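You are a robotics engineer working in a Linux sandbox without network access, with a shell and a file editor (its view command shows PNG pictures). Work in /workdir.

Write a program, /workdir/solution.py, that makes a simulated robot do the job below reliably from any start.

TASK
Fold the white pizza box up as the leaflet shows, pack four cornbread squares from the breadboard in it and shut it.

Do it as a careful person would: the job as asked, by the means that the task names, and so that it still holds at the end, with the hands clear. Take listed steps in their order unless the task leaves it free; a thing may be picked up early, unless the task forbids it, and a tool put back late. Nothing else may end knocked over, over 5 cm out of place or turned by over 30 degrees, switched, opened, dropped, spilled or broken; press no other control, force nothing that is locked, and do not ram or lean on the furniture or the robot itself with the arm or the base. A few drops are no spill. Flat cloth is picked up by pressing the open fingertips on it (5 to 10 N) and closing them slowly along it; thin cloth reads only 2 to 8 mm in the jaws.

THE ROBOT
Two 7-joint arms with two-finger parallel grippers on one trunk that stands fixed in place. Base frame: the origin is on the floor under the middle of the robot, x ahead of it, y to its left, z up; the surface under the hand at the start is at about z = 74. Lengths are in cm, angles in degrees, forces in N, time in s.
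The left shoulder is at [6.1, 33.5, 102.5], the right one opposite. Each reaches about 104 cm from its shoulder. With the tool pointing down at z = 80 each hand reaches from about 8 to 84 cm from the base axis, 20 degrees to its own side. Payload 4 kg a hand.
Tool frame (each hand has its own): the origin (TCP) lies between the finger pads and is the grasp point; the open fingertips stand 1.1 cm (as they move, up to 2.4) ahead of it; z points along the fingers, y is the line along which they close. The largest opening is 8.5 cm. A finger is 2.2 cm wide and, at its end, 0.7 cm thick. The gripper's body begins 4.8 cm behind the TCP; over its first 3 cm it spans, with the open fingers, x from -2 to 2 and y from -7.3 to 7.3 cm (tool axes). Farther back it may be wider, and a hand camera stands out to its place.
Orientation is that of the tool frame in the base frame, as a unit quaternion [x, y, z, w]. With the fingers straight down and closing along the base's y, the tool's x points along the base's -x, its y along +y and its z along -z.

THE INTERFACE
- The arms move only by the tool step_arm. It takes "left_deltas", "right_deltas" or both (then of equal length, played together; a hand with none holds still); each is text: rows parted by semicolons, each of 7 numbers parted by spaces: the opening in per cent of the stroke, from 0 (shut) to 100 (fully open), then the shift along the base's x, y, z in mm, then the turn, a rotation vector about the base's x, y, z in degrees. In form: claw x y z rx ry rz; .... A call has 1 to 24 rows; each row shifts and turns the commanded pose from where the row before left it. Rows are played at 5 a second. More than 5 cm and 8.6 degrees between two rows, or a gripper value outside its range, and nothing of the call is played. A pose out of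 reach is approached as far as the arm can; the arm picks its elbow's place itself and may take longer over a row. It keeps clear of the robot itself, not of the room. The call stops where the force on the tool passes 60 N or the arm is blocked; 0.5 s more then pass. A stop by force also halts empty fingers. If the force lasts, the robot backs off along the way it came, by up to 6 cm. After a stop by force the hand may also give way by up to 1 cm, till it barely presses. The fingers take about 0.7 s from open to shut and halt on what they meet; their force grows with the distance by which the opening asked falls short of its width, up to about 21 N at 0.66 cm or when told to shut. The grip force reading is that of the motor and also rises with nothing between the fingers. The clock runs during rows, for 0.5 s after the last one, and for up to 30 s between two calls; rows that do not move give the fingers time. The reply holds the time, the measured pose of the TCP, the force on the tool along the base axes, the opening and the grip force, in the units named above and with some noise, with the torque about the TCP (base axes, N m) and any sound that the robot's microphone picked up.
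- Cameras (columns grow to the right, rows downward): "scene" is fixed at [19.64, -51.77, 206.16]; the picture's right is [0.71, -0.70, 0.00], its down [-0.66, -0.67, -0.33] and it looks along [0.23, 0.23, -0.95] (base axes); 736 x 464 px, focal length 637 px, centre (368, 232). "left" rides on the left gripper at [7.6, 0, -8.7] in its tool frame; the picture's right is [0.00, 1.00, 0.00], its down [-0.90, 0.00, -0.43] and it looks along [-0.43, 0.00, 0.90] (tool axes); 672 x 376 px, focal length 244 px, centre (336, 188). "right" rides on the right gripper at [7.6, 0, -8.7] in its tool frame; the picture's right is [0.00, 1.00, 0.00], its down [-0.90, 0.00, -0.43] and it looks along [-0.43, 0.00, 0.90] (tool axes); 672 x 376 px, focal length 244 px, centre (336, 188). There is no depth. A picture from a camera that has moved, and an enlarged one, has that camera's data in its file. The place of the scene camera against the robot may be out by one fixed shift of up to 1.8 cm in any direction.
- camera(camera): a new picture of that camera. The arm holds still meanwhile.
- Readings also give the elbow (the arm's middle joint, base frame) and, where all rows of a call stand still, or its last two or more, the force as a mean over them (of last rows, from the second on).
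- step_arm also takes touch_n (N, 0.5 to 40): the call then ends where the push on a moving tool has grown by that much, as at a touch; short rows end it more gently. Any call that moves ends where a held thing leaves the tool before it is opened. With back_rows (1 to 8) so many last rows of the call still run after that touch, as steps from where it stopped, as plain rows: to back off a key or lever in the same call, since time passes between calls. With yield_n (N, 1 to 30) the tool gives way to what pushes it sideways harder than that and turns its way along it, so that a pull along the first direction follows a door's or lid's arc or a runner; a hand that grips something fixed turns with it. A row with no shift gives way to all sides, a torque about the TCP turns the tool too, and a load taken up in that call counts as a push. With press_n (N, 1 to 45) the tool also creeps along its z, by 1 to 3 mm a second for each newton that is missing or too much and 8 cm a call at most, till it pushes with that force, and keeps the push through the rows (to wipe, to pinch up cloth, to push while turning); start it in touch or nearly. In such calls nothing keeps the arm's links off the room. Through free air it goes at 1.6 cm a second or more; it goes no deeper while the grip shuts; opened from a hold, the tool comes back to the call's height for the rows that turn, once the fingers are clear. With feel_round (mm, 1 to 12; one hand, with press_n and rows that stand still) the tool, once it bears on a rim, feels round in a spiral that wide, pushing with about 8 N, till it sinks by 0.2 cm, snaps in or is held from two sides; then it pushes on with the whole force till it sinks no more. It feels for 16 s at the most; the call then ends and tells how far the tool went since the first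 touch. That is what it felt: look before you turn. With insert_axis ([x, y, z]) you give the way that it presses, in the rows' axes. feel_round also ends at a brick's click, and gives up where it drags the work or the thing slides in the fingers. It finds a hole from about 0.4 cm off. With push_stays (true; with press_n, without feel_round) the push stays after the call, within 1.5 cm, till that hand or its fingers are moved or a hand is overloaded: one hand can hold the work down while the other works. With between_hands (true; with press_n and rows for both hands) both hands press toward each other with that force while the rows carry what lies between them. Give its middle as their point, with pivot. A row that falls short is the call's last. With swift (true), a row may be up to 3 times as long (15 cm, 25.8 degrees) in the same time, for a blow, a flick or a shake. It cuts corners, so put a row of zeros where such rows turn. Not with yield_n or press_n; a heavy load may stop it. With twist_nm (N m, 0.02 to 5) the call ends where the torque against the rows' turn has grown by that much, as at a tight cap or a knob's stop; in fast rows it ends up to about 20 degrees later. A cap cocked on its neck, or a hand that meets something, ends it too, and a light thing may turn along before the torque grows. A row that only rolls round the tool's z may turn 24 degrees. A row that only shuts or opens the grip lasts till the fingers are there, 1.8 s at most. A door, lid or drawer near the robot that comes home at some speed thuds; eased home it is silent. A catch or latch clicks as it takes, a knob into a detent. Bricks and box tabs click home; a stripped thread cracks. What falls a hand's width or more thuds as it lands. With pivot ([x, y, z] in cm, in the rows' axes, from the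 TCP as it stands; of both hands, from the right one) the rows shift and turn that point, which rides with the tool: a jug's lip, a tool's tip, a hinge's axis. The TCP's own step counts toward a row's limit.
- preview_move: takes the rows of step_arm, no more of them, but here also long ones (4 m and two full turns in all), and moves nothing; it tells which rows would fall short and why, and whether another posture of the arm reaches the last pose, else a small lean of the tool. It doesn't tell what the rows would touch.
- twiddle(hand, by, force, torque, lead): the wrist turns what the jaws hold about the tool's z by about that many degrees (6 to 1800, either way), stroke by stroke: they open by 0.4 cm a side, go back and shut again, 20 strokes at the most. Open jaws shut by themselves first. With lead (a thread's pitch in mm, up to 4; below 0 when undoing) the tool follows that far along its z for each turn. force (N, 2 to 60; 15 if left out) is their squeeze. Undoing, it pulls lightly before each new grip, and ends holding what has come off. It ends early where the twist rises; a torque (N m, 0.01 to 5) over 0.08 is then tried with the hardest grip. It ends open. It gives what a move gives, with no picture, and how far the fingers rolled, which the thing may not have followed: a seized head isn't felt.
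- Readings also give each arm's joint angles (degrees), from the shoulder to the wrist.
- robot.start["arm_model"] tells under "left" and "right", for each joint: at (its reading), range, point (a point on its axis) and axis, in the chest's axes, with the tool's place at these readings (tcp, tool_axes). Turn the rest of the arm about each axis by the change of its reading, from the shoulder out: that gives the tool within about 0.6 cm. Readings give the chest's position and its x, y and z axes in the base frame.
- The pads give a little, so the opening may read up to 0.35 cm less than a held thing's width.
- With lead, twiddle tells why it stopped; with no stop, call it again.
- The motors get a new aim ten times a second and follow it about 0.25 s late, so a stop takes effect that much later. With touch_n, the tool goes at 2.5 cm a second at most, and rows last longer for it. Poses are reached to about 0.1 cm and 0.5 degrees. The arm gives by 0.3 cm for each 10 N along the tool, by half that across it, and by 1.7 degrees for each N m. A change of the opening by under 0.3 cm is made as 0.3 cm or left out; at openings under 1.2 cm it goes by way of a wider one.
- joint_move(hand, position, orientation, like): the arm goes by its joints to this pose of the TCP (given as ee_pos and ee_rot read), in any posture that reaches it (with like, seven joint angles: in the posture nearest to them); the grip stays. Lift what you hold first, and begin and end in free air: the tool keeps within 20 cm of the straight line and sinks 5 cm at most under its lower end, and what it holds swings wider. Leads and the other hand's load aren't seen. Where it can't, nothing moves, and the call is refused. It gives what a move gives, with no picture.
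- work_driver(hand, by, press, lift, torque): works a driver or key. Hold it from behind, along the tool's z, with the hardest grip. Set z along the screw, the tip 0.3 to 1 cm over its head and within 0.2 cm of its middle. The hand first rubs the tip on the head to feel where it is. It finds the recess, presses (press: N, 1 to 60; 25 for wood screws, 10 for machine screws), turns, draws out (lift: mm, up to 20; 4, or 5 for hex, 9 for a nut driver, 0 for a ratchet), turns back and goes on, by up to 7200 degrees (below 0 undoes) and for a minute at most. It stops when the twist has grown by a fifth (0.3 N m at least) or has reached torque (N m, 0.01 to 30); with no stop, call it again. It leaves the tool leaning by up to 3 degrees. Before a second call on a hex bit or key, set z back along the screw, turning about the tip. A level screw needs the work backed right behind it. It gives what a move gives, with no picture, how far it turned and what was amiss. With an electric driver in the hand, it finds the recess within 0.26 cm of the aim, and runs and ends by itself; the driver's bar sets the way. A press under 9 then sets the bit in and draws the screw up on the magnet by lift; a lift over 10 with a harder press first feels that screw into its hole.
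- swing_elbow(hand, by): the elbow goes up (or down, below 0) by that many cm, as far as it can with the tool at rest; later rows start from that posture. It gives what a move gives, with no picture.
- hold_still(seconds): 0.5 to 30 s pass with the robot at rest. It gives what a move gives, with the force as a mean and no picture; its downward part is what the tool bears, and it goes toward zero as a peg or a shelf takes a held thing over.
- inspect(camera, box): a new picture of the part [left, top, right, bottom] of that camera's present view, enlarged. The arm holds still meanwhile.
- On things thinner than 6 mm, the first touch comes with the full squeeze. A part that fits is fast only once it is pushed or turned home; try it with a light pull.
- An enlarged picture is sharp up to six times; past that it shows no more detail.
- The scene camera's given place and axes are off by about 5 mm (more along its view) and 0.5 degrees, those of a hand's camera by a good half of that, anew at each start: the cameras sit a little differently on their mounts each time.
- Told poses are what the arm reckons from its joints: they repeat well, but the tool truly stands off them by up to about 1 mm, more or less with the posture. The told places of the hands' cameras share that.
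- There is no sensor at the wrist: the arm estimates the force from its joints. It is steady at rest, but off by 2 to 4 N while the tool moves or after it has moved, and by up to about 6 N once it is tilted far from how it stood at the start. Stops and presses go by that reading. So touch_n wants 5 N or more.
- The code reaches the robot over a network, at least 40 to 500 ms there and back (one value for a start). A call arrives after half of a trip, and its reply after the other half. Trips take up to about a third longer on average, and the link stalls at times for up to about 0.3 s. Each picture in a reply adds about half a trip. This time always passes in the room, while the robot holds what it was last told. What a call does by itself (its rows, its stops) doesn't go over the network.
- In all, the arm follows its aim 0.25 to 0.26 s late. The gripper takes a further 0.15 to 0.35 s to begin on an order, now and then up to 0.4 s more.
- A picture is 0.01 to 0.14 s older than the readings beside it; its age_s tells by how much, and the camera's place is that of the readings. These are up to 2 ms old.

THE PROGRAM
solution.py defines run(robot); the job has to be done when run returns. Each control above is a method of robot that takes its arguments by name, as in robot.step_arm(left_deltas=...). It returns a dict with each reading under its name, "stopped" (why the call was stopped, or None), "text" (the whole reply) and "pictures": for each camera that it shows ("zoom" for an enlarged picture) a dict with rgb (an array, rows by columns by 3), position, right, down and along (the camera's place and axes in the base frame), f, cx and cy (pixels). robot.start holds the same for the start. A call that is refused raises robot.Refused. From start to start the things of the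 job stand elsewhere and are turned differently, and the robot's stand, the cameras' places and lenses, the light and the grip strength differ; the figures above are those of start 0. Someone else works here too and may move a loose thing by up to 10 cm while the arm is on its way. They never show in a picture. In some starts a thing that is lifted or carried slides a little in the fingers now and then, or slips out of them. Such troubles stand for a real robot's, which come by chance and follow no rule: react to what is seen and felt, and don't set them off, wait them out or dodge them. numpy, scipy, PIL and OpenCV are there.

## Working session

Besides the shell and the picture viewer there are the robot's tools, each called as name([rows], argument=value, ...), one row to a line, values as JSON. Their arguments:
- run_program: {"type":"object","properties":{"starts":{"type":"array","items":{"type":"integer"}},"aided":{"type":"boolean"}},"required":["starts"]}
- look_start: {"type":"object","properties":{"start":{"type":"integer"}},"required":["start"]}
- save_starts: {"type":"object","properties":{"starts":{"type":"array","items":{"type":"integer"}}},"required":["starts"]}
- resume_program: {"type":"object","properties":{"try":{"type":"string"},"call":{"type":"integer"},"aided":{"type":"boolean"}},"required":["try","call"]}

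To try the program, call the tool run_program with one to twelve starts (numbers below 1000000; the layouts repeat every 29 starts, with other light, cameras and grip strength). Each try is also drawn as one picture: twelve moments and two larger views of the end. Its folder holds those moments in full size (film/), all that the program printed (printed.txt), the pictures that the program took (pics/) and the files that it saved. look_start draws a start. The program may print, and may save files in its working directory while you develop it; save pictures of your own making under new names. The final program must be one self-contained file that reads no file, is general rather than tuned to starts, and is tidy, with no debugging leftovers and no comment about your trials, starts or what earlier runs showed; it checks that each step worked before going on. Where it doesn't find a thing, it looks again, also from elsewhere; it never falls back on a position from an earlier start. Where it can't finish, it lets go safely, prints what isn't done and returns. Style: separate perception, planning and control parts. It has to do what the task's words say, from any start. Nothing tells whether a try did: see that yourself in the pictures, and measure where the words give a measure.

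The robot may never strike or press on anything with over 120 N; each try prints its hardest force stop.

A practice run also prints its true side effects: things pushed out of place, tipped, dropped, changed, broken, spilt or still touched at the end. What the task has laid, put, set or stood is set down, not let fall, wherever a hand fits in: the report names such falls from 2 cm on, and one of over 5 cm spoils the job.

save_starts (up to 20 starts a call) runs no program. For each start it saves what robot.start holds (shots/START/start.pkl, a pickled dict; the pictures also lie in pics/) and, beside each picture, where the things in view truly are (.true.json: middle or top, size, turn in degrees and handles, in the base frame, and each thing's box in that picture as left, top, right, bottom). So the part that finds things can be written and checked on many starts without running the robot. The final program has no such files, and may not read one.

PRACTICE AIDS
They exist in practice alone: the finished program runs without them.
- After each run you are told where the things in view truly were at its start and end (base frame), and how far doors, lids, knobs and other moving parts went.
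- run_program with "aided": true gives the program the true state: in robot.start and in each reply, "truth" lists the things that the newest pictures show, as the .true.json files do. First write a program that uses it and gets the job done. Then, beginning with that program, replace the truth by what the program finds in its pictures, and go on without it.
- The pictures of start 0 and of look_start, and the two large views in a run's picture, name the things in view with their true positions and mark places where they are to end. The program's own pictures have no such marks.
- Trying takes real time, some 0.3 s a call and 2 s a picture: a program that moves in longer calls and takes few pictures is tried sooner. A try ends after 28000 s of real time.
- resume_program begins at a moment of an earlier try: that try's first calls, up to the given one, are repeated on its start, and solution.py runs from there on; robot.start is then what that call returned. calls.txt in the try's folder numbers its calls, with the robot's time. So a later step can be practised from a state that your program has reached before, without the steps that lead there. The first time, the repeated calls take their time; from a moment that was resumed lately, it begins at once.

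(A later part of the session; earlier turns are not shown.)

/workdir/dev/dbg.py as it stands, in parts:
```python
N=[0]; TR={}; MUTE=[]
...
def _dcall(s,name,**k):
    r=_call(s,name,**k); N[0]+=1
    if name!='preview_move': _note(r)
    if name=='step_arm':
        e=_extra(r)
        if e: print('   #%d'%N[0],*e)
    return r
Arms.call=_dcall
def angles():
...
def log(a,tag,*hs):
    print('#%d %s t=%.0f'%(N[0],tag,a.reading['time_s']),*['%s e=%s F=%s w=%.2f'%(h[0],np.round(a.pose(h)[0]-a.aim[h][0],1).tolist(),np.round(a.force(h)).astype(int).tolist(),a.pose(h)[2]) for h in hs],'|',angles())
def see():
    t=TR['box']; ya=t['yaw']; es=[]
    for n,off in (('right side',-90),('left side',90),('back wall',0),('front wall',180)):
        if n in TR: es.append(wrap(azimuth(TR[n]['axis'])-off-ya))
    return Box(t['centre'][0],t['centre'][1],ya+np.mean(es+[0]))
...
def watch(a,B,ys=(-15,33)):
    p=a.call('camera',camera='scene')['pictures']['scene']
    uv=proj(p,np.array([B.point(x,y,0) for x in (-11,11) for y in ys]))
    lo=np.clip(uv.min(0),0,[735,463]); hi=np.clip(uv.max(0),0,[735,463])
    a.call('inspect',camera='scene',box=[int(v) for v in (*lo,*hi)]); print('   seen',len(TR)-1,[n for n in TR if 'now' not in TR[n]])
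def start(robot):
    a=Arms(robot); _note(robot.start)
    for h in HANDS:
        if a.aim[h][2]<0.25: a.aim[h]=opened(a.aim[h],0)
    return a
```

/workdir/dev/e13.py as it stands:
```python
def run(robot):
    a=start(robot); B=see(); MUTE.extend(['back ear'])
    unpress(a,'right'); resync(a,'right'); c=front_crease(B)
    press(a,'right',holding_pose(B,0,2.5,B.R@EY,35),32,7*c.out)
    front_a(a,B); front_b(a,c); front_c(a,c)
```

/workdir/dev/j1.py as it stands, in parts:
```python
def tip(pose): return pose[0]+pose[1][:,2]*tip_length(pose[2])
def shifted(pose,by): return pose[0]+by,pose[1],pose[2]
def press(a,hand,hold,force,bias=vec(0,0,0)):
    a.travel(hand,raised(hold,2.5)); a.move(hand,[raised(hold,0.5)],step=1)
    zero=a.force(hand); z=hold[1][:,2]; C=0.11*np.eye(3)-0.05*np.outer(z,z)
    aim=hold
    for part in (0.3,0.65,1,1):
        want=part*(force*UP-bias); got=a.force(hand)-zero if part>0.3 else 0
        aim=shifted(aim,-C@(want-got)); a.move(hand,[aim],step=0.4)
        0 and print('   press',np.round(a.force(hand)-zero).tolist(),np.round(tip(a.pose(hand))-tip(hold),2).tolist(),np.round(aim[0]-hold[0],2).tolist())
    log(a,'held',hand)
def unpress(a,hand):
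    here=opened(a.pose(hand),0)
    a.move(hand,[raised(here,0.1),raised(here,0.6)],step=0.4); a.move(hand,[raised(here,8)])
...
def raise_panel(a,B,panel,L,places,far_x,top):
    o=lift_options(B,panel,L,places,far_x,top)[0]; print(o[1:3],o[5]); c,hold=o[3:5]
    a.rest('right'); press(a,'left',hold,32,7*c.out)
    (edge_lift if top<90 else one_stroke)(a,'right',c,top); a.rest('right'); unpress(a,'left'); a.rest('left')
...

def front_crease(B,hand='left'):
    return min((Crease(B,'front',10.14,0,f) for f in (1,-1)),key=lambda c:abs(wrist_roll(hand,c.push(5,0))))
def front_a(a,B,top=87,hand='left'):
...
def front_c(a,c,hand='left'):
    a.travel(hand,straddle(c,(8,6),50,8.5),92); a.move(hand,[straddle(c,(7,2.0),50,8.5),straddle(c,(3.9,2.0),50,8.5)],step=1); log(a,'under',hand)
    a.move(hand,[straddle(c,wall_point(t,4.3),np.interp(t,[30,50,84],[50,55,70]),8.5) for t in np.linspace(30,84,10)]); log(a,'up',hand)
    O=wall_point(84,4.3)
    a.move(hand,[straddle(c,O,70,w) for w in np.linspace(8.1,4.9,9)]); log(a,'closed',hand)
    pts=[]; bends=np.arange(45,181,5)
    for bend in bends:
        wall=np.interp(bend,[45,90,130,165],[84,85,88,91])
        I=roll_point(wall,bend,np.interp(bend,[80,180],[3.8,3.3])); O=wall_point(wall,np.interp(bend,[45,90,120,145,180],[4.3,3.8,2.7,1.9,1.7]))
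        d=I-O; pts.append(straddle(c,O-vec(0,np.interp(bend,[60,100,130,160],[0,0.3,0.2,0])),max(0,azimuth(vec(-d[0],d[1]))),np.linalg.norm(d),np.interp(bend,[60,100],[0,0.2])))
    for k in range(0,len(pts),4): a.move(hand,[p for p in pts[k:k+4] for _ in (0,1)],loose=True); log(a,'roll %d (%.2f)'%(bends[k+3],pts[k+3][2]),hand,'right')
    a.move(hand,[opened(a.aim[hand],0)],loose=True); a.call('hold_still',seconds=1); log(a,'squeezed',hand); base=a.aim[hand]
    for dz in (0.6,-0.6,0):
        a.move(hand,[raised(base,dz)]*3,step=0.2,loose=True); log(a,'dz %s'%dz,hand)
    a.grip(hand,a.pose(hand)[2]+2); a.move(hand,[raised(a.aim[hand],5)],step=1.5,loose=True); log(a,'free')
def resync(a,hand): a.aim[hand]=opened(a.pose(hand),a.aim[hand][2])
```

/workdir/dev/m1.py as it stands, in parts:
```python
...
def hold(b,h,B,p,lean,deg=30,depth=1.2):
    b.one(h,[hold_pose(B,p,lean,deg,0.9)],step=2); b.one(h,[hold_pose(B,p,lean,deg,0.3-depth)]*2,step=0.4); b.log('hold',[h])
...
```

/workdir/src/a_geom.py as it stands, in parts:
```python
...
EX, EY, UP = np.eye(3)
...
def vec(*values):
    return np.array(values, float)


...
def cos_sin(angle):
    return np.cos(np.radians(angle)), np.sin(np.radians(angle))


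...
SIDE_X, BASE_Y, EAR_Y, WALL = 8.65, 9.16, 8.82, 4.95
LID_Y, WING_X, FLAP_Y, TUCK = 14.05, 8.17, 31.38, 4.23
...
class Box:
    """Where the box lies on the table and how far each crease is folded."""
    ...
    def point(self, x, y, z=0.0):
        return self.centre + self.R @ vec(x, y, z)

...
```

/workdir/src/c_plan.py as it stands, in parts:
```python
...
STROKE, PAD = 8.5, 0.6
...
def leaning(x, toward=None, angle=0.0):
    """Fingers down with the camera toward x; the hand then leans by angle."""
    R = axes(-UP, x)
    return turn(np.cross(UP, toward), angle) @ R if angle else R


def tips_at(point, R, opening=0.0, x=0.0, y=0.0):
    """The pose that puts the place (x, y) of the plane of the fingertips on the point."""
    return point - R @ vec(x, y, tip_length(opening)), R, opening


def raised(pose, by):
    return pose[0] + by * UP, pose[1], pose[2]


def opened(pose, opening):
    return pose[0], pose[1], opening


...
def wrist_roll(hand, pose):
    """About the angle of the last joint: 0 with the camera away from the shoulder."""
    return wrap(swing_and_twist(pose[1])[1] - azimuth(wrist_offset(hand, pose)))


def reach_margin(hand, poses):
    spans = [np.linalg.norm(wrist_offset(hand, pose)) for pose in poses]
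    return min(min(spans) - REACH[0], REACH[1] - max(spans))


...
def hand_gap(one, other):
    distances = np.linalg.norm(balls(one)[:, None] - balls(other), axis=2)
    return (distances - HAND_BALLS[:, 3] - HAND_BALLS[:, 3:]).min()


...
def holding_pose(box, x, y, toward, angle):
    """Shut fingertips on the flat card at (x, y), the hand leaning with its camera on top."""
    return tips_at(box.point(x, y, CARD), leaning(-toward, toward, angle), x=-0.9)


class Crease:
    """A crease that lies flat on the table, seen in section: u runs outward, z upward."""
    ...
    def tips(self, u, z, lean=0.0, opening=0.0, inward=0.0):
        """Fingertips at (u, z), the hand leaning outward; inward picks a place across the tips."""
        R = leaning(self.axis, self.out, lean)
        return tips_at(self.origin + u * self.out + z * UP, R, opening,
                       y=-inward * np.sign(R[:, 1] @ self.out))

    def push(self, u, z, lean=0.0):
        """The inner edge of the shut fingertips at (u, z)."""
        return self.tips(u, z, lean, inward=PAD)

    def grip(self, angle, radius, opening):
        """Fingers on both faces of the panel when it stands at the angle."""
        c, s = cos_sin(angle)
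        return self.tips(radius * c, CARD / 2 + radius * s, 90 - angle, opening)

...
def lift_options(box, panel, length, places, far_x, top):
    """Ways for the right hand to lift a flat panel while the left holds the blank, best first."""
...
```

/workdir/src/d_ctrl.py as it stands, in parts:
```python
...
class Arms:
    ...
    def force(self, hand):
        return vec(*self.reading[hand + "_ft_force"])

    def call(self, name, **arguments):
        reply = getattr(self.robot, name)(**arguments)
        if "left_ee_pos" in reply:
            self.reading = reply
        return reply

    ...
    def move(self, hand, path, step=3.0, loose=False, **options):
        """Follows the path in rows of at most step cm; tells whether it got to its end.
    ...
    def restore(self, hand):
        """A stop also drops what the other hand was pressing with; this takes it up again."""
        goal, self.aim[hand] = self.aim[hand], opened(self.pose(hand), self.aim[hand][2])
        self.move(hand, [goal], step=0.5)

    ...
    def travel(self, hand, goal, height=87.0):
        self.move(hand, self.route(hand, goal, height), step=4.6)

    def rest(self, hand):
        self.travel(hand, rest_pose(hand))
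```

resume_program(try="027_start1", call=110, aided=true)

```text
start 1: the program ran to its end; ended at 363 s after 46 calls; force stops 0; side effects: pizza is still touched; picture: runs/029_start1/film.png
truly, at the start (base frame, cm): white pizza box middle [60.8, -18.3, 74.1], turned 166.0 degrees; cornbread square middle [68.2, 7.6, 76.5], turned 90.0 degrees; white pizza box inside top [60.7, -18.4, 74.3], turned 166.0 degrees; cornbread square middle [59.3, 15.9, 76.5], turned 91.0 degrees; cornbread square middle [59.0, 7.9, 76.5], turned 87.0 degrees; cornbread square middle [68.5, 15.6, 76.5], turned 85.0 degrees; white pizza box right side middle [50.0, -15.6, 74.1], turned to 0.0 degrees (shut 90.0, open 0.0); white pizza box right back ear middle [47.2, -26.8, 74.1], turned to 0.0 degrees (shut 90.0, open 0.0); white pizza box back wall middle [57.9, -29.5, 74.1], turned to -0.0 degrees (shut 90.0, open 0.0); white pizza box right front ear middle [52.9, -4.2, 74.1], turned to -0.0 degrees (shut 90.0, open 0.0); white pizza box front wall middle [63.6, -7.0, 74.1], turned to -0.0 degrees (shut 90.0, open 0.0); white pizza box right lid wing middle [45.3, -38.2, 74.1], turned to 0.0 degrees (shut 90.0, open 0.0); napkin middle [60.7, 32.2, 75.8], its own corners [[64.8, 34.4, 74.1], [70.3, 28.4, 74.1], [62.2, 23.3, 74.1], [49.6, 41.0, 74.1]], 29% lying open; white pizza box wall top middle [64.3, -4.3, 74.1], turned to -0.0 degrees (shut 90.0, open 0.0); white pizza box left side middle [71.5, -21.0, 74.1], turned to 0.0 degrees (shut 90.0, open 0.0); white pizza box lid middle [55.2, -40.3, 74.1], turned to 0.0 degrees (shut 90.0, open 0.0)
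truly, at the end (base frame, cm): white pizza box middle [47.7, -19.6, 74.1], turned 179.0 degrees; cornbread square middle [68.2, 7.6, 76.5], turned 90.0 degrees; white pizza box inside top [47.6, -19.8, 74.3], turned 179.0 degrees; cornbread square middle [59.3, 15.9, 76.5], turned 91.0 degrees; cornbread square middle [59.0, 7.9, 76.5], turned 87.0 degrees; cornbread square middle [68.5, 15.6, 76.5], turned 85.0 degrees; white pizza box inner wall middle [47.7, -9.6, 79.6], turned to 72.1 degrees (shut 90.0, open 0.0); white pizza box wall top middle [47.8, -7.4, 78.4], turned to 32.9 degrees (shut 90.0, open 0.0); white pizza box front wall middle [47.8, -8.9, 76.1], turned to 52.1 degrees (shut 90.0, open 0.0); white pizza box left back ear middle [53.6, -28.8, 76.8], turned to 83.0 degrees (shut 90.0, open 0.0); white pizza box right back ear middle [41.4, -28.7, 76.8], turned to 82.4 degrees (shut 90.0, open 0.0); white pizza box left front ear middle [53.6, -10.6, 76.8], turned to 84.7 degrees (shut 90.0, open 0.0); white pizza box right front ear middle [41.7, -10.4, 76.9], turned to 83.1 degrees (shut 90.0, open 0.0); white pizza box back wall middle [47.5, -31.2, 74.1], turned to 0.0 degrees (shut 90.0, open 0.0); white pizza box left side middle [56.4, -19.7, 76.6], turned to 86.6 degrees (shut 90.0, open 0.0); white pizza box right side middle [38.8, -19.5, 76.6], turned to 84.5 degrees (shut 90.0, open 0.0)
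truly, parts that move: white pizza box right side turns from 90 (shut) to 0 (open) degrees: 0 at the start, 0 to 143.4 on the way, 84.5 at the end; white pizza box right back ear turns from 90 (shut) to 0 (open) degrees: 0 at the start, -16.2 to 140.6 on the way, 82.4 at the end; white pizza box back wall turns from 90 (shut) to 0 (open) degrees: -0 at the start, -0.1 to -0 on the way, 0 at the end; white pizza box right front ear turns from 90 (shut) to 0 (open) degrees: -0 at the start, -15.7 to 140 on the way, 83.1 at the end; white pizza box front wall turns from 90 (shut) to 0 (open) degrees: -0 at the start, -0.1 to 90.6 on the way, 52.1 at the end; white pizza box right lid wing turns from 90 (shut) to 0 (open) degrees: 0 at the start, 0 to 0.1 on the way, 0.1 at the end; white pizza box wall top turns from 90 (shut) to 0 (open) degrees: -0 at the start, -0 to 59.1 on the way, 32.9 at the end; white pizza box left side turns from 90 (shut) to 0 (open) degrees: 0 at the start, 0 to 146.5 on the way, 86.6 at the end
w=57.7 lfe=83.4 ls=85.2 rfe=82.1 rs=83.2 wt=1.4
#29 up t=330 l e=[0.1, 0.2, 0.0] F=[-4, 3, -1] w=8.50 | (47.7 -19.7 74.1 179.0 t0) fw=80.9 iw=57.7 lfe=88.1 ls=83.9 rfe=87.8 rs=81.6 wt=1.4
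#30 closed t=332 l e=[0.1, 0.2, 0.0] F=[-3, 0, 2] w=4.92 | (47.7 -19.7 74.1 179.0 t0) fw=82.2 iw=57.7 lfe=88.3 ls=83.9 rfe=88.0 rs=81.6 wt=1.4
#31 roll 60 (4.82) t=334 l e=[0.1, 0.1, -0.1] F=[-4, 2, -1] w=4.92 r e=[0.5, -0.3, 1.2] F=[0, -4, 28] w=0.00 | (47.7 -19.7 74.1 179.0 t0) fw=82.4 iw=61.4 lfe=88.4 ls=83.9 rfe=88.1 rs=81.6 wt=1.6
#32 roll 80 (4.52) t=336 l e=[0.1, 0.1, -0.0] F=[-2, 1, 0] w=4.56 r e=[0.5, -0.3, 1.2] F=[0, -4, 28] w=0.00 | (47.7 -19.7 74.1 179.0 t0) fw=83.9 iw=78.9 lfe=88.6 ls=83.9 rfe=88.4 rs=81.6 wt=4.6
#33 roll 100 (4.03) t=339 l e=[0.1, 0.0, 0.0] F=[-3, 0, 3] w=4.12 r e=[0.5, -0.3, 1.2] F=[0, -4, 28] w=0.00 | (47.7 -19.7 74.1 179.0 t0) fw=89.0 iw=94.5 lfe=89.5 ls=83.8 rfe=89.4 rs=81.6 wt=7.1
   #34 stopped in row 8 (left hand): the held thing left the tool; the commanded pose is now the measured one
#36 roll 120 (3.46) t=344 l e=[0.1, 0.1, 0.1] F=[-3, -1, 3] w=3.56 r e=[0.5, -0.3, 1.2] F=[-2, -5, 28] w=0.00 | (47.6 -19.6 74.1 179.0 t0) fw=89.5 iw=112.6 lfe=89.5 ls=83.8 rfe=89.5 rs=82.8 wt=8.1
#37 roll 140 (2.60) t=346 l e=[0.1, 0.0, 0.5] F=[-3, -1, 11] w=2.96 r e=[0.5, -0.3, 1.2] F=[-2, -5, 28] w=0.00 | (47.6 -19.6 74.1 179.0 t0) fw=89.8 iw=119.0 lfe=89.6 ls=84.1 rfe=89.6 rs=83.9 wt=12.2
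#38 roll 160 (1.76) t=348 l e=[0.1, 0.0, 0.6] F=[-5, 0, 13] w=2.32 r e=[0.5, -0.3, 1.2] F=[-1, -4, 28] w=0.00 | (47.6 -19.6 74.1 179.0 t0) fw=89.7 iw=119.7 lfe=89.6 ls=85.6 rfe=89.6 rs=85.5 wt=26.7
#39 roll 180 (0.74) t=351 l e=[0.1, 0.1, 0.5] F=[-3, 1, 8] w=1.08 r e=[0.5, -0.2, 1.2] F=[-1, -4, 28] w=0.00 | (47.7 -19.6 74.1 179.0 t0) fw=90.5 iw=122.6 lfe=89.9 ls=87.4 rfe=89.9 rs=87.4 wt=52.3
#41 squeezed t=354 l e=[0.1, 0.2, 0.4] F=[-2, 2, 6] w=0.92 | (47.7 -19.6 74.1 179.0 t0) fw=90.6 iw=121.0 lfe=90.0 ls=87.7 rfe=90.0 rs=87.7 wt=58.3
#42 dz 0.6 t=356 l e=[0.1, 0.2, -0.2] F=[1, 2, -2] w=0.92 | (47.7 -19.6 74.1 179.0 t0) fw=90.5 iw=120.8 lfe=90.0 ls=87.8 rfe=90.0 rs=87.8 wt=58.5
#43 dz -0.6 t=358 l e=[0.1, 0.2, 1.0] F=[-4, 7, 16] w=0.92 | (47.7 -19.6 74.1 179.0 t0) fw=90.5 iw=120.5 lfe=90.0 ls=87.8 rfe=90.0 rs=87.8 wt=58.9
#44 dz 0 t=359 l e=[0.1, 0.2, 0.4] F=[-2, 4, 7] w=0.92 | (47.7 -19.6 74.1 179.0 t0) fw=90.5 iw=120.3 lfe=90.0 ls=87.8 rfe=90.0 rs=87.8 wt=59.1
#46 free t=363 | (47.7 -19.6 74.1 179.0 t0) fw=52.1 iw=72.2 lfe=84.7 ls=86.6 rfe=83.1 rs=84.5 wt=32.9
```

```bash
cd /workdir
grep -v '^   shift' runs/029_start1/printed.txt | head -14 | sed -E 's/ (lbe|rbe|lfe|rfe|ls|rs)=[-0-9.]+//g' | cut -c1-200; sed -n 134,139p runs/029_start1/calls.txt
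```

```text
#8 held t=275 r e=[0.6, -0.4, 1.2] F=[1, -6, 28] w=0.00 | (47.8 -19.8 74.1 180.0 t0)
#11 edge t=282 l e=[0.2, 1.5, 0.2] F=[-5, 20, 10] w=0.00 | (47.8 -19.8 74.1 179.0 t0)
#12 lifting 27 t=284 l e=[0.2, 1.5, -0.1] F=[-1, 20, 3] w=0.00 | (47.8 -19.8 74.1 179.0 t0) iw=12.6 wt=11.6
#13 lifting 57 t=287 l e=[0.2, 0.5, 0.6] F=[-2, 10, 12] w=0.00 | (47.8 -19.8 74.1 179.0 t0) iw=59.5 wt=7.4
#14 lifting 87 t=290 l e=[0.1, 0.2, -0.0] F=[0, 3, 1] w=0.00 | (47.8 -19.8 74.1 179.0 t0) iw=87.5 wt=10.0
#15 held t=293 l e=[0.1, 0.2, -0.0] F=[0, 3, 1] w=0.00 | (47.7 -19.8 74.1 179.0 t0) iw=88.0 wt=10.0
#16 released t=296 | (47.7 -19.8 74.1 179.0 t0) fw=0.8 iw=48.4 wt=1.2
#19 pinched t=303 l e=[0.1, -0.1, -0.1] F=[-1, -5, 0] w=0.28 | (47.7 -19.8 74.1 179.0 t0) fw=1.8 iw=60.7 wt=3.2
#21 bent t=309 l e=[0.1, 0.0, 0.2] F=[0, 0, 4] w=0.32 r e=[0.5, -0.3, 1.2] F=[0, -5, 28] w=0.00 | (47.7 -19.8 74.1 179.0 t0) iw=102.0 wt=7.8
#23 raised t=317 l e=[-0.0, 0.2, -0.1] F=[0, 3, -4] w=0.28 | (47.7 -19.7 74.1 179.0 t0) fw=58.3 iw=58.5 wt=3.1
#26 free t=322 | (47.7 -19.7 74.1 179.0 t0) fw=30.9 iw=57.7 wt=1.4
#28 under t=327 l e=[0.1, 0.1, -0.1] F=[-2, 0, 1] w=8.50 | (47.7 -19.7 74.1 179.0 t0) fw=30.9 iw=57.7 wt=1.4
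#29 up t=330 l e=[0.1, 0.2, 0.0] F=[-4, 3, -1] w=8.50 | (47.7 -19.7 74.1 179.0 t0) fw=80.9 iw=57.7 wt=1.4
#30 closed t=332 l e=[0.1, 0.2, 0.0] F=[-3, 0, 2] w=4.92 | (47.7 -19.7 74.1 179.0 t0) fw=82.2 iw=57.7 wt=1.4
134 319.0 s step_arm
135 320.4 s step_arm
136 321.6 s step_arm
137 324.6 s step_arm
138 327.0 s step_arm
139 329.6 s step_arm
```

```bash
cd /workdir && python3 - <<'E'
s=open('dev/j1.py').read()
i=s.index("    a.move(hand,[opened(a.aim[hand],0)],loose=True); a.call('hold_still',seconds=1)"); j=s.index('def resync')
s=s[:i]+'''    a.move(hand,[opened(a.aim[hand],0.5)]*3,loose=True); log(a,'squeezed',hand)
def top_pose(B,x=6.0):
    R=leaning(-B.R@EY,B.R@EX,27)
    return tips_at(B.point(x,-BASE_Y+0.5,5.55),R,y=0.6*np.sign(R[2,1]*-1))
def press_top(a,B):
    unpress(a,'right'); resync(a,'right'); P=top_pose(B); print('gap',hand_gap(P,a.aim['left']),wrist_roll('right',P),reach_margin('right',[P]))
    a.travel('right',raised(P,2.5)); a.move('right',[raised(P,0.3)],step=1); log(a,'above','left','right'); n=a.clicks
    for d in np.arange(0.5,3.1,0.5):
        a.move('right',[raised(P,-d)],step=0.25,loose=True); log(a,'press %.1f'%d,'left','right')
        if a.clicks>n or a.force('right')[2]>42: break
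    a.move('right',[P,raised(P,5)],step=0.7); log(a,'off','left')
    a.grip('left',3); a.move('left',[raised(a.aim['left'],7)],step=1.5,loose=True); log(a,'free')
'''+s[j:]
s=s.replace('''def front_crease(B,hand='left'):
    return min((Crease(B,'front',10.14,0,f)''','''def front_crease(B,along=0,hand='left'):
    return min((Crease(B,'front',10.14,along,f)''')
open('dev/j1.py','w').write(s)
open('dev/e13.py','w').write('''def run(robot):
    a=start(robot); B=see(); MUTE.extend(['back ear','front ear','side'])
    a.aim['right']=shifted(a.aim['right'],vec(-0.5,0.3,-1.2))
    front_c(a,front_crease(B,-3.8)); press_top(a,B)
''')
E
./mk src/a_geom.py src/c_plan.py src/d_ctrl.py dev/dbg.py dev/j1.py; cat >> solution.py <<'E'
B=Box(47.7,-19.7,179); P=top_pose(B); L=front_crease(B,-3.8).tips(-0.3,1.7,0,0.9)
print(P[0],P[1].round(2),L[0],hand_gap(P,L),wrist_roll('right',P),reach_margin('right',[P]))
print([ (P[0]+P[1]@vec(0,y,2.4)).round(2) for y in (-0.6,0.6)])
E
python3 solution.py; ./mk src/a_geom.py src/c_plan.py src/d_ctrl.py dev/dbg.py dev/j1.py dev/e13.py
```

```text
[ 41.29716291 -10.9269189   81.96080996] [[ 0.02  0.89  0.45]
 [ 1.   -0.02 -0.01]
 [ 0.    0.45 -0.89]] [ 51.65404956 -10.90766857  78.091     ] 1.1334363852199552 41.79358108941679 5.8926171995895515
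[array([ 41.85, -10.94,  79.55]), array([ 42.92, -10.96,  80.09])]
```

```bash
cd /workdir && sed -i 's/def top_pose(B,x=6.0)/def top_pose(B,x=7.0)/; s/B.R@EX,27)/B.R@EX,28)/' dev/j1.py && sed -i 's/-3.8/-4.5/' dev/e13.py && ./mk src/a_geom.py src/c_plan.py src/d_ctrl.py dev/dbg.py dev/j1.py dev/e13.py
```

```text
(no output)
```

resume_program(try="029_start1", call=136, aided=true)

```text
start 1: the program ran to its end; ended at 367 s after 23 calls; force stops 0; side effects: none; picture: runs/030_start1/film.png
truly, at the start (base frame, cm): white pizza box middle [60.8, -18.3, 74.1], turned 166.0 degrees; cornbread square middle [68.2, 7.6, 76.5], turned 90.0 degrees; white pizza box inside top [60.7, -18.4, 74.3], turned 166.0 degrees; cornbread square middle [59.3, 15.9, 76.5], turned 91.0 degrees; cornbread square middle [59.0, 7.9, 76.5], turned 87.0 degrees; cornbread square middle [68.5, 15.6, 76.5], turned 85.0 degrees; white pizza box right side middle [50.0, -15.6, 74.1], turned to 0.0 degrees (shut 90.0, open 0.0); white pizza box right back ear middle [47.2, -26.8, 74.1], turned to 0.0 degrees (shut 90.0, open 0.0); white pizza box back wall middle [57.9, -29.5, 74.1], turned to -0.0 degrees (shut 90.0, open 0.0); white pizza box right front ear middle [52.9, -4.2, 74.1], turned to -0.0 degrees (shut 90.0, open 0.0); white pizza box front wall middle [63.6, -7.0, 74.1], turned to -0.0 degrees (shut 90.0, open 0.0); white pizza box right lid wing middle [45.3, -38.2, 74.1], turned to 0.0 degrees (shut 90.0, open 0.0); napkin middle [60.7, 32.2, 75.8], its own corners [[64.8, 34.4, 74.1], [70.3, 28.4, 74.1], [62.2, 23.3, 74.1], [49.6, 41.0, 74.1]], 29% lying open; white pizza box wall top middle [64.3, -4.3, 74.1], turned to -0.0 degrees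 (shut 90.0, open 0.0); white pizza box left side middle [71.5, -21.0, 74.1], turned to 0.0 degrees (shut 90.0, open 0.0); white pizza box lid middle [55.2, -40.3, 74.1], turned to 0.0 degrees (shut 90.0, open 0.0)
truly, at the end (base frame, cm): white pizza box middle [47.7, -19.7, 74.2], turned 179.0 degrees; cornbread square middle [68.2, 7.6, 76.5], turned 90.0 degrees; white pizza box inside top [47.7, -19.9, 74.3], turned 179.0 degrees; cornbread square middle [59.3, 15.9, 76.5], turned 91.0 degrees; cornbread square middle [59.0, 7.9, 76.5], turned 87.0 degrees; cornbread square middle [68.5, 15.6, 76.5], turned 85.0 degrees; white pizza box wall top middle [47.8, -10.9, 79.1], turned to 80.4 degrees (shut 90.0, open 0.0); white pizza box left front ear middle [53.6, -10.9, 76.7], turned to 89.6 degrees (shut 90.0, open 0.0); white pizza box inner wall middle [47.8, -11.2, 76.7], turned to 98.7 degrees (shut 90.0, open 0.0); white pizza box front wall middle [47.9, -10.5, 76.6], turned to 89.5 degrees (shut 90.0, open 0.0); white pizza box right front ear middle [42.1, -10.8, 76.7], turned to 89.6 degrees (shut 90.0, open 0.0); white pizza box left side middle [56.4, -19.8, 76.6], turned to 88.8 degrees (shut 90.0, open 0.0); white pizza box right side middle [39.0, -19.6, 76.6], turned to 88.8 degrees (shut 90.0, open 0.0); white pizza box left back ear middle [53.6, -28.9, 76.7], turned to 83.0 degrees (shut 90.0, open 0.0); white pizza box right back ear middle [41.7, -28.8, 76.7], turned to 82.4 degrees (shut 90.0, open 0.0); white pizza box back wall middle [47.6, -31.3, 74.2], turned to -0.0 degrees (shut 90.0, open 0.0)
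truly, parts that move: white pizza box right side turns from 90 (shut) to 0 (open) degrees: 0 at the start, 0 to 88.8 on the way, 88.8 at the end; white pizza box right back ear turns from 90 (shut) to 0 (open) degrees: 0 at the start, 0 to 82.5 on the way, 82.4 at the end; white pizza box back wall turns from 90 (shut) to 0 (open) degrees: -0 at the start, -0.3 to -0 on the way, -0 at the end; white pizza box right front ear turns from 90 (shut) to 0 (open) degrees: -0 at the start, -0 to 90 on the way, 89.6 at the end; white pizza box front wall turns from 90 (shut) to 0 (open) degrees: -0 at the start, -0.1 to 90.6 on the way, 89.5 at the end; white pizza box right lid wing turns from 90 (shut) to 0 (open) degrees: 0 at the start, 0 to 0 on the way, 0 at the end; white pizza box wall top turns from 90 (shut) to 0 (open) degrees: -0 at the start, -0 to 81.9 on the way, 80.4 at the end; white pizza box left side turns from 90 (shut) to 0 (open) degrees: 0 at the start, 0 to 88.8 on the way, 88.8 at the end
wt=1.4
#3 up t=330 l e=[0.0, 0.1, 0.0] F=[-4, 3, -2] w=8.50 | (47.7 -19.7 74.1 179.0 t0) fw=81.1 iw=57.7 wt=1.4
#4 closed t=332 l e=[0.0, 0.0, 0.0] F=[-2, 0, 3] w=4.92 | (47.7 -19.7 74.1 179.0 t0) fw=82.9 iw=57.7 wt=1.4
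#5 roll 60 (4.82) t=334 l e=[-0.0, 0.0, -0.0] F=[-3, 2, 0] w=4.92 r e=[0.5, -0.3, 1.2] F=[0, -4, 28] w=0.00 | (47.7 -19.7 74.1 179.0 t0) fw=82.6 iw=60.5 wt=1.6
#6 roll 80 (4.52) t=336 l e=[0.0, -0.0, 0.0] F=[-3, 1, 0] w=4.56 r e=[0.5, -0.3, 1.2] F=[0, -4, 28] w=0.00 | (47.7 -19.7 74.1 179.0 t0) fw=85.2 iw=76.8 wt=4.3
#7 roll 100 (4.03) t=339 l e=[0.1, 0.0, 0.1] F=[-3, 1, 3] w=4.08 r e=[0.5, -0.3, 1.2] F=[0, -4, 28] w=0.00 | (47.7 -19.7 74.1 179.0 t0) fw=87.5 iw=94.3 wt=7.1
#8 roll 120 (3.46) t=341 l e=[0.0, -0.0, 0.2] F=[-2, 0, 4] w=3.40 r e=[0.5, -0.3, 1.2] F=[0, -4, 28] w=0.00 | (47.7 -19.7 74.1 179.0 t0) fw=89.8 iw=112.0 wt=8.5
#9 roll 140 (2.60) t=343 l e=[0.0, -0.1, 0.6] F=[-4, 1, 10] w=2.96 r e=[0.5, -0.3, 1.2] F=[0, -4, 28] w=0.00 | (47.7 -19.7 74.1 179.0 t0) fw=89.8 iw=118.0 wt=11.9
#10 roll 160 (1.76) t=346 l e=[0.1, -0.1, 0.8] F=[-3, 2, 12] w=2.28 r e=[0.5, -0.3, 1.2] F=[0, -4, 28] w=0.00 | (47.7 -19.7 74.1 179.0 t0) fw=89.7 iw=120.1 wt=25.0
#11 roll 180 (0.74) t=348 l e=[0.0, -0.1, 0.7] F=[-4, 1, 12] w=1.36 r e=[0.5, -0.3, 1.2] F=[0, -3, 28] w=0.00 | (47.7 -19.7 74.1 179.0 t0) fw=90.5 iw=123.9 wt=44.7
#12 squeezed t=350 l e=[0.0, 0.1, 0.5] F=[-3, 1, 9] w=0.96 | (47.7 -19.7 74.1 179.0 t0) fw=90.6 iw=121.6 wt=56.8
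gap 2.9636318723781603 40.060945693004385 4.735682786338
#16 above t=357 l e=[0.2, -0.0, 0.4] F=[0, 1, 8] w=0.92 r e=[0.1, -0.0, -0.0] F=[-2, 1, -2] w=0.00 | (47.8 -19.8 74.2 179.0 t0) fw=90.5 iw=119.2 wt=60.3
#17 press 0.5 t=358 l e=[0.2, -0.0, 0.4] F=[0, 1, 7] w=0.92 r e=[0.0, -0.0, 0.2] F=[-3, 1, 3] w=0.00 | (47.8 -19.8 74.2 179.0 t0) fw=90.5 iw=119.1 wt=60.4
#18 press 1.0 t=359 l e=[0.2, -0.0, 0.4] F=[0, 1, 7] w=0.92 r e=[0.0, -0.0, 0.7] F=[-6, -1, 16] w=0.00 | (47.8 -19.8 74.2 179.0 t0) fw=90.5 iw=118.8 wt=60.7
#19 press 1.5 t=360 l e=[0.2, -0.0, 0.3] F=[0, 1, 5] w=0.92 r e=[0.0, -0.0, 1.1] F=[-8, -2, 26] w=0.00 | (47.8 -19.8 74.2 179.0 t0) fw=90.1 iw=111.7 wt=68.2
   #20 heard: click, click
#20 press 2.0 t=361 l e=[0.2, 0.0, 0.2] F=[2, 0, 4] w=0.96 r e=[-0.0, -0.0, 1.4] F=[-10, -3, 35] w=0.00 | (47.8 -19.8 74.2 179.0 t0) fw=89.6 iw=98.8 wt=81.6
#21 off t=364 l e=[0.1, 0.0, 0.2] F=[0, 1, 5] w=0.96 | (47.8 -19.8 74.1 179.0 t0) fw=89.6 iw=98.5 wt=81.9
#23 free t=367 | (47.7 -19.7 74.2 179.0 t0) fw=89.5 iw=98.7 wt=80.4
```

```bash
cd /workdir
cat >> dev/j1.py <<'E'
def lid_point(back,lid,s,side=0.0):
    d=lambda t: vec(*cos_sin(t))
    return vec(0,0.15)+4.89*d(back)+s*d(back+lid)+side*d(back+lid-90)
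def back_crease(B,along=0,hand='right'):
    return min((Crease(B,'back',22.2,along,f) for f in (1,-1)),key=lambda c:abs(wrist_roll(hand,c.push(15,0))))
def raise_lid(a,B,top=88,flap=100,hand='right'):
    c=back_crease(B)
    G=lambda back,fl,r=2.2,w=0: c.tips(*(lid_point(back,0,17.33)+r*vec(*cos_sin(back+fl))),90-back-fl,w)
    a.travel(hand,G(0,flap,6.5,4)); a.move(hand,[G(0,flap,2.2,4)],step=1.5); a.move(hand,[G(0,flap,2.2,w) for w in (3,2,1,0,0)]); log(a,'flap gripped',hand)
    F=lambda t: np.interp(t,[0,45,90],[flap,60,45])
    print('gap',hand_gap(G(top,F(top)),a.aim['left']))
    for ts in np.array_split(np.linspace(0,top,24),3): a.move(hand,[G(t,F(t)) for t in ts]); log(a,'lid %d'%ts[-1],hand)
    a.call('hold_still',seconds=6); log(a,'held',hand)
    a.move(hand,[G(t,f) for t,f in zip(np.linspace(top,50,10),np.linspace(F(top),flap-15,10))]); a.grip(hand,3); log(a,'opened',hand)
    a.move(hand,[G(50,flap-15,7,3)],step=1.5,loose=True); log(a,'free')
def lid_push(c,total,s=14.5):
    back=min(total,90); lean=np.interp(total,[40,90,135],[65,30,0])
    return c.tips(*lid_point(back,total-back,s,0.15),lean,inward=PAD)
def shut_lid(a,B,hand='right'):
    c=back_crease(B); P=lid_push(c,38)
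    a.travel(hand,shifted(P,-7*P[1][:,2]),100); a.move(hand,[P],step=1.5); log(a,'behind',hand)
    for lo,hi in ((38,90),(90,125),(125,140),(140,160),(160,170),(170,176),(176,181),(181,184)):
        if lo==125: unpress(a,'left'); a.rest('left')
        a.move(hand,[lid_push(c,t) for t in np.linspace(lo,hi,int((hi-lo)/2.5)+2)[1:]]); log(a,'lid %d'%hi,hand)
    a.call('hold_still',seconds=6); log(a,'held',hand)
    a.move(hand,[lid_push(c,t) for t in (180,177,174)],step=0.5); log(a,'eased',hand)
    a.move(hand,[raised(a.aim[hand],10)],step=1); log(a,'off',hand)
E
cat > dev/e16.py <<'E'
def run(robot):
    a=start(robot); B=see(); MUTE.extend(['ear','side','front','inner','top']); edge=24
    a.rest('left'); a.rest('right'); watch(a,B,(9,37))
    raise_panel(a,B,'flap',TUCK,(-2,0,2),edge+59,168); B=see()
    raise_panel(a,B,('wing',-1),TUCK,(-2,0,2),edge+59,160); B=see()
    raise_panel(a,B,('wing',1),TUCK,(-2,0,2),edge+59,160); B=see()
    press(a,'left',holding_pose(B,0,2,-B.R@EY,35),20)
    raise_lid(a,B); shut_lid(a,B); a.rest('right'); watch(a,B,(-10,15))
E
./mk src/a_geom.py src/c_plan.py src/d_ctrl.py dev/dbg.py dev/j1.py dev/e16.py; tail -1 runs/030_start1/calls.txt
```

```text
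159 366.9 s step_arm
```

resume_program(try="030_start1", call=159, aided=true)

```text
start 1: the program crashed; ended at 445 s after 34 calls; force stops 0; side effects: pizza lid is still touched; picture: runs/031_start1/film.png
truly, at the start (base frame, cm): white pizza box middle [60.8, -18.3, 74.1], turned 166.0 degrees; cornbread square middle [68.2, 7.6, 76.5], turned 90.0 degrees; white pizza box inside top [60.7, -18.4, 74.3], turned 166.0 degrees; cornbread square middle [59.3, 15.9, 76.5], turned 91.0 degrees; cornbread square middle [59.0, 7.9, 76.5], turned 87.0 degrees; cornbread square middle [68.5, 15.6, 76.5], turned 85.0 degrees; white pizza box right side middle [50.0, -15.6, 74.1], turned to 0.0 degrees (shut 90.0, open 0.0); white pizza box right back ear middle [47.2, -26.8, 74.1], turned to 0.0 degrees (shut 90.0, open 0.0); white pizza box back wall middle [57.9, -29.5, 74.1], turned to -0.0 degrees (shut 90.0, open 0.0); white pizza box right front ear middle [52.9, -4.2, 74.1], turned to -0.0 degrees (shut 90.0, open 0.0); white pizza box front wall middle [63.6, -7.0, 74.1], turned to -0.0 degrees (shut 90.0, open 0.0); white pizza box right lid wing middle [45.3, -38.2, 74.1], turned to 0.0 degrees (shut 90.0, open 0.0); napkin middle [60.7, 32.2, 75.8], its own corners [[64.8, 34.4, 74.1], [70.3, 28.4, 74.1], [62.2, 23.3, 74.1], [49.6, 41.0, 74.1]], 29% lying open; white pizza box wall top middle [64.3, -4.3, 74.1], turned to -0.0 degrees (shut 90.0, open 0.0); white pizza box left side middle [71.5, -21.0, 74.1], turned to 0.0 degrees (shut 90.0, open 0.0); white pizza box lid middle [55.2, -40.3, 74.1], turned to 0.0 degrees (shut 90.0, open 0.0)
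truly, at the end (base frame, cm): white pizza box middle [47.8, -19.8, 74.2], turned 179.0 degrees; cornbread square middle [68.2, 7.6, 76.5], turned 90.0 degrees; white pizza box inside top [47.8, -19.9, 74.3], turned 179.0 degrees; cornbread square middle [59.3, 15.9, 76.5], turned 91.0 degrees; cornbread square middle [59.0, 7.9, 76.5], turned 87.0 degrees; cornbread square middle [68.5, 15.6, 76.5], turned 85.0 degrees; white pizza box lid middle [47.5, -42.5, 74.1], turned to 0.0 degrees (shut 90.0, open 0.0); white pizza box right lid wing middle [37.4, -42.7, 74.2], turned to 0.1 degrees (shut 90.0, open 0.0); white pizza box lid flap middle [47.4, -50.7, 76.1], turned to 101.4 degrees (shut 90.0, open 0.0); white pizza box back wall middle [47.6, -31.4, 74.2], turned to -0.0 degrees (shut 90.0, open 0.0); white pizza box left lid wing middle [57.6, -42.9, 74.2], turned to 0.1 degrees (shut 90.0, open 0.0); white pizza box right back ear middle [41.7, -28.9, 76.7], turned to 82.4 degrees (shut 90.0, open 0.0); white pizza box left back ear middle [53.6, -29.0, 76.7], turned to 82.9 degrees (shut 90.0, open 0.0); white pizza box right side middle [39.1, -19.7, 76.6], turned to 88.8 degrees (shut 90.0, open 0.0); white pizza box left side middle [56.5, -19.9, 76.6], turned to 88.8 degrees (shut 90.0, open 0.0); white pizza box inner wall middle [47.9, -11.3, 76.7], turned to 98.7 degrees (shut 90.0, open 0.0)
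truly, parts that move: white pizza box right side turns from 90 (shut) to 0 (open) degrees: 0 at the start, 0 to 88.8 on the way, 88.8 at the end; white pizza box right back ear turns from 90 (shut) to 0 (open) degrees: 0 at the start, 0 to 82.5 on the way, 82.4 at the end; white pizza box back wall turns from 90 (shut) to 0 (open) degrees: -0 at the start, -0.3 to -0 on the way, -0 at the end; white pizza box right front ear turns from 90 (shut) to 0 (open) degrees: -0 at the start, -0 to 90 on the way, 89.6 at the end; white pizza box front wall turns from 90 (shut) to 0 (open) degrees: -0 at the start, -0 to 90.6 on the way, 89.5 at the end; white pizza box right lid wing turns from 90 (shut) to 0 (open) degrees: 0 at the start, 0 to 0.1 on the way, 0.1 at the end; white pizza box wall top turns from 90 (shut) to 0 (open) degrees: -0 at the start, -0 to 81.9 on the way, 80.3 at the end; white pizza box left side turns from 90 (shut) to 0 (open) degrees: 0 at the start, 0 to 88.8 on the way, 88.8 at the end
   seen 12 ['box', 'inside', 'napkin', 'breadboard', 'sq']
(np.float64(4.632735270054024), np.float64(7.152823319143167)) (0, 11, 0)
#11 held t=386 l e=[1.2, -0.3, 3.4] F=[-3, 6, 33] w=0.00 | (47.8 -19.8 74.1 179.0 t0) 
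#14 edge t=393 r e=[-0.0, -1.1, 0.2] F=[1, -16, -4] w=0.00 | (47.8 -19.8 74.2 179.0 t0) 
#15 edge t=394 r e=[-0.0, -1.4, 0.3] F=[-1, -20, -4] w=0.00 | (47.8 -19.8 74.2 179.0 t0) 
   shift -0.32 bent 1.46
#17 stroke 88 t=402 r e=[0.0, -0.1, 0.6] F=[-3, -2, 6] w=0.00 | (47.8 -19.8 74.2 179.0 t0) lf=94.9
#18 stroke 106 t=403 r e=[0.0, 0.1, 0.6] F=[-1, 1, 6] w=0.00 | (47.8 -19.8 74.2 179.0 t0) lf=109.7
#19 stroke 130 t=406 r e=[-0.0, 0.3, 0.4] F=[1, 3, 4] w=0.00 | (47.8 -19.8 74.2 179.0 t0) lf=128.5
#20 stroke 200 t=409 r e=[-0.1, 0.1, 0.1] F=[1, 3, -1] w=0.00 | (47.8 -19.8 74.2 179.0 t0) lf=171.2
#21 held t=415 r e=[-0.1, 0.0, 0.1] F=[0, 3, -2] w=0.00 | (47.8 -19.8 74.2 179.0 t0) lf=171.3
#22 back t=418 r e=[-0.0, 0.0, 0.1] F=[-1, 1, -3] w=0.00 | (47.8 -19.8 74.2 179.0 t0) lf=101.5
#23 released t=421 | (47.8 -19.8 74.2 179.0 t0) lf=101.4
(np.float64(4.361420021539413), np.float64(2.3892943659020744)) (0, 11, 0)
   #34 stops so far: 1 stopped in row 2 (left hand): the arm was blocked; the commanded pose is now the measured one
Traceback (most recent call last):
  File "solution.py", line 567, in run
    raise_panel(a,B,('wing',-1),TUCK,(-2,0,2),edge+59,160); B=see()
    ~~~~~~~~~~~^^^^^^^^^^^^^^^^^^^^^^^^^^^^^^^^^^^^^^^^^^^
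  File "solution.py", line 457, in raise_panel
    a.rest('right'); press(a,'left',hold,32,7*c.out)
                     ~~~~~^^^^^^^^^^^^^^^^^^^^^^^^^^
  File "solution.py", line 428, in press
    aim=shifted(aim,-C@(want-got)); a.move(hand,[aim],step=0.4)
                                    ~~~~~~^^^^^^^^^^^^^^^^^^^^^
  File "solution.py", line 356, in move
    raise Trouble("the %s hand was stopped (%s)" % (hand, reply["stopped"] or "out of reach"))
<run_path>.Trouble: the left hand was stopped (stopped in row 2 (left hand): the arm was blocked; the commanded pose is now the measured one)
```

```bash
cd /workdir && grep -v '^   shift' runs/031_start1/printed.txt | head -40 | cut -c1-170
```

```text
   seen 12 ['box', 'inside', 'napkin', 'breadboard', 'sq']
(np.float64(4.632735270054024), np.float64(7.152823319143167)) (0, 11, 0)
#11 held t=386 l e=[1.2, -0.3, 3.4] F=[-3, 6, 33] w=0.00 | (47.8 -19.8 74.1 179.0 t0) 
#14 edge t=393 r e=[-0.0, -1.1, 0.2] F=[1, -16, -4] w=0.00 | (47.8 -19.8 74.2 179.0 t0) 
#15 edge t=394 r e=[-0.0, -1.4, 0.3] F=[-1, -20, -4] w=0.00 | (47.8 -19.8 74.2 179.0 t0) 
#17 stroke 88 t=402 r e=[0.0, -0.1, 0.6] F=[-3, -2, 6] w=0.00 | (47.8 -19.8 74.2 179.0 t0) lf=94.9
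#18 stroke 106 t=403 r e=[0.0, 0.1, 0.6] F=[-1, 1, 6] w=0.00 | (47.8 -19.8 74.2 179.0 t0) lf=109.7
#19 stroke 130 t=406 r e=[-0.0, 0.3, 0.4] F=[1, 3, 4] w=0.00 | (47.8 -19.8 74.2 179.0 t0) lf=128.5
#20 stroke 200 t=409 r e=[-0.1, 0.1, 0.1] F=[1, 3, -1] w=0.00 | (47.8 -19.8 74.2 179.0 t0) lf=171.2
#21 held t=415 r e=[-0.1, 0.0, 0.1] F=[0, 3, -2] w=0.00 | (47.8 -19.8 74.2 179.0 t0) lf=171.3
#22 back t=418 r e=[-0.0, 0.0, 0.1] F=[-1, 1, -3] w=0.00 | (47.8 -19.8 74.2 179.0 t0) lf=101.5
#23 released t=421 | (47.8 -19.8 74.2 179.0 t0) lf=101.4
(np.float64(4.361420021539413), np.float64(2.3892943659020744)) (0, 11, 0)
   #34 stops so far: 1 stopped in row 2 (left hand): the arm was blocked; the commanded pose is now the measured one
Traceback (most recent call last):
  File "solution.py", line 567, in run
    raise_panel(a,B,('wing',-1),TUCK,(-2,0,2),edge+59,160); B=see()
    ~~~~~~~~~~~^^^^^^^^^^^^^^^^^^^^^^^^^^^^^^^^^^^^^^^^^^^
  File "solution.py", line 457, in raise_panel
    a.rest('right'); press(a,'left',hold,32,7*c.out)
                     ~~~~~^^^^^^^^^^^^^^^^^^^^^^^^^^
  File "solution.py", line 428, in press
    aim=shifted(aim,-C@(want-got)); a.move(hand,[aim],step=0.4)
                                    ~~~~~~^^^^^^^^^^^^^^^^^^^^^
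  File "solution.py", line 356, in move
    raise Trouble("the %s hand was stopped (%s)" % (hand, reply["stopped"] or "out of reach"))
<run_path>.Trouble: the left hand was stopped (stopped in row 2 (left hand): the arm was blocked; the commanded pose is now the measured one)
```

```bash
cd /workdir && tail -14 runs/031_start1/calls.txt && python3 - <<'E'
s=open('dev/dbg.py').read()
s=s.replace("        if e: print('   #%d'%N[0],*e)\n","        if e: print('   #%d'%N[0],*e)\n        if r['stopped'] and 'held thing' not in r['stopped']: log(s,'STOP','left','right'); print(r['left_joint angles'],r['right_joint angles'],r['left_elbow'],r['right_elbow'])\n")
open('dev/dbg.py','w').write(s)
s=open('dev/j1.py').read()
s=s.replace("0 and print('   press'","VERB and print('   press'").replace("def tip(pose)","VERB=[]\ndef tip(pose)",1)
open('dev/j1.py','w').write(s)
E
cat > dev/e17.py <<'E'
def run(robot):
    a=start(robot); B=see(); MUTE.extend(['ear','side','front','inner','top']); edge=24; VERB.append(1)
    o=lift_options(B,('wing',-1),TUCK,(-2,0,2),edge+59,160)[0]; c,hold=o[3:5]; print(hold[0],hold[1][:,2],o[5])
    press(a,'left',hold,32,7*c.out)
E
./mk src/a_geom.py src/c_plan.py src/d_ctrl.py dev/dbg.py dev/j1.py dev/e17.py
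```

```text
180 415.4 s hold_still
181 418.5 s step_arm
182 420.8 s step_arm
183 422.6 s step_arm
184 425.6 s step_arm
185 426.8 s step_arm
186 431.4 s step_arm
187 433.7 s step_arm
188 438.3 s step_arm
189 439.2 s step_arm
190 440.6 s step_arm
191 441.8 s step_arm
192 443.2 s step_arm
193 444.7 s step_arm
```

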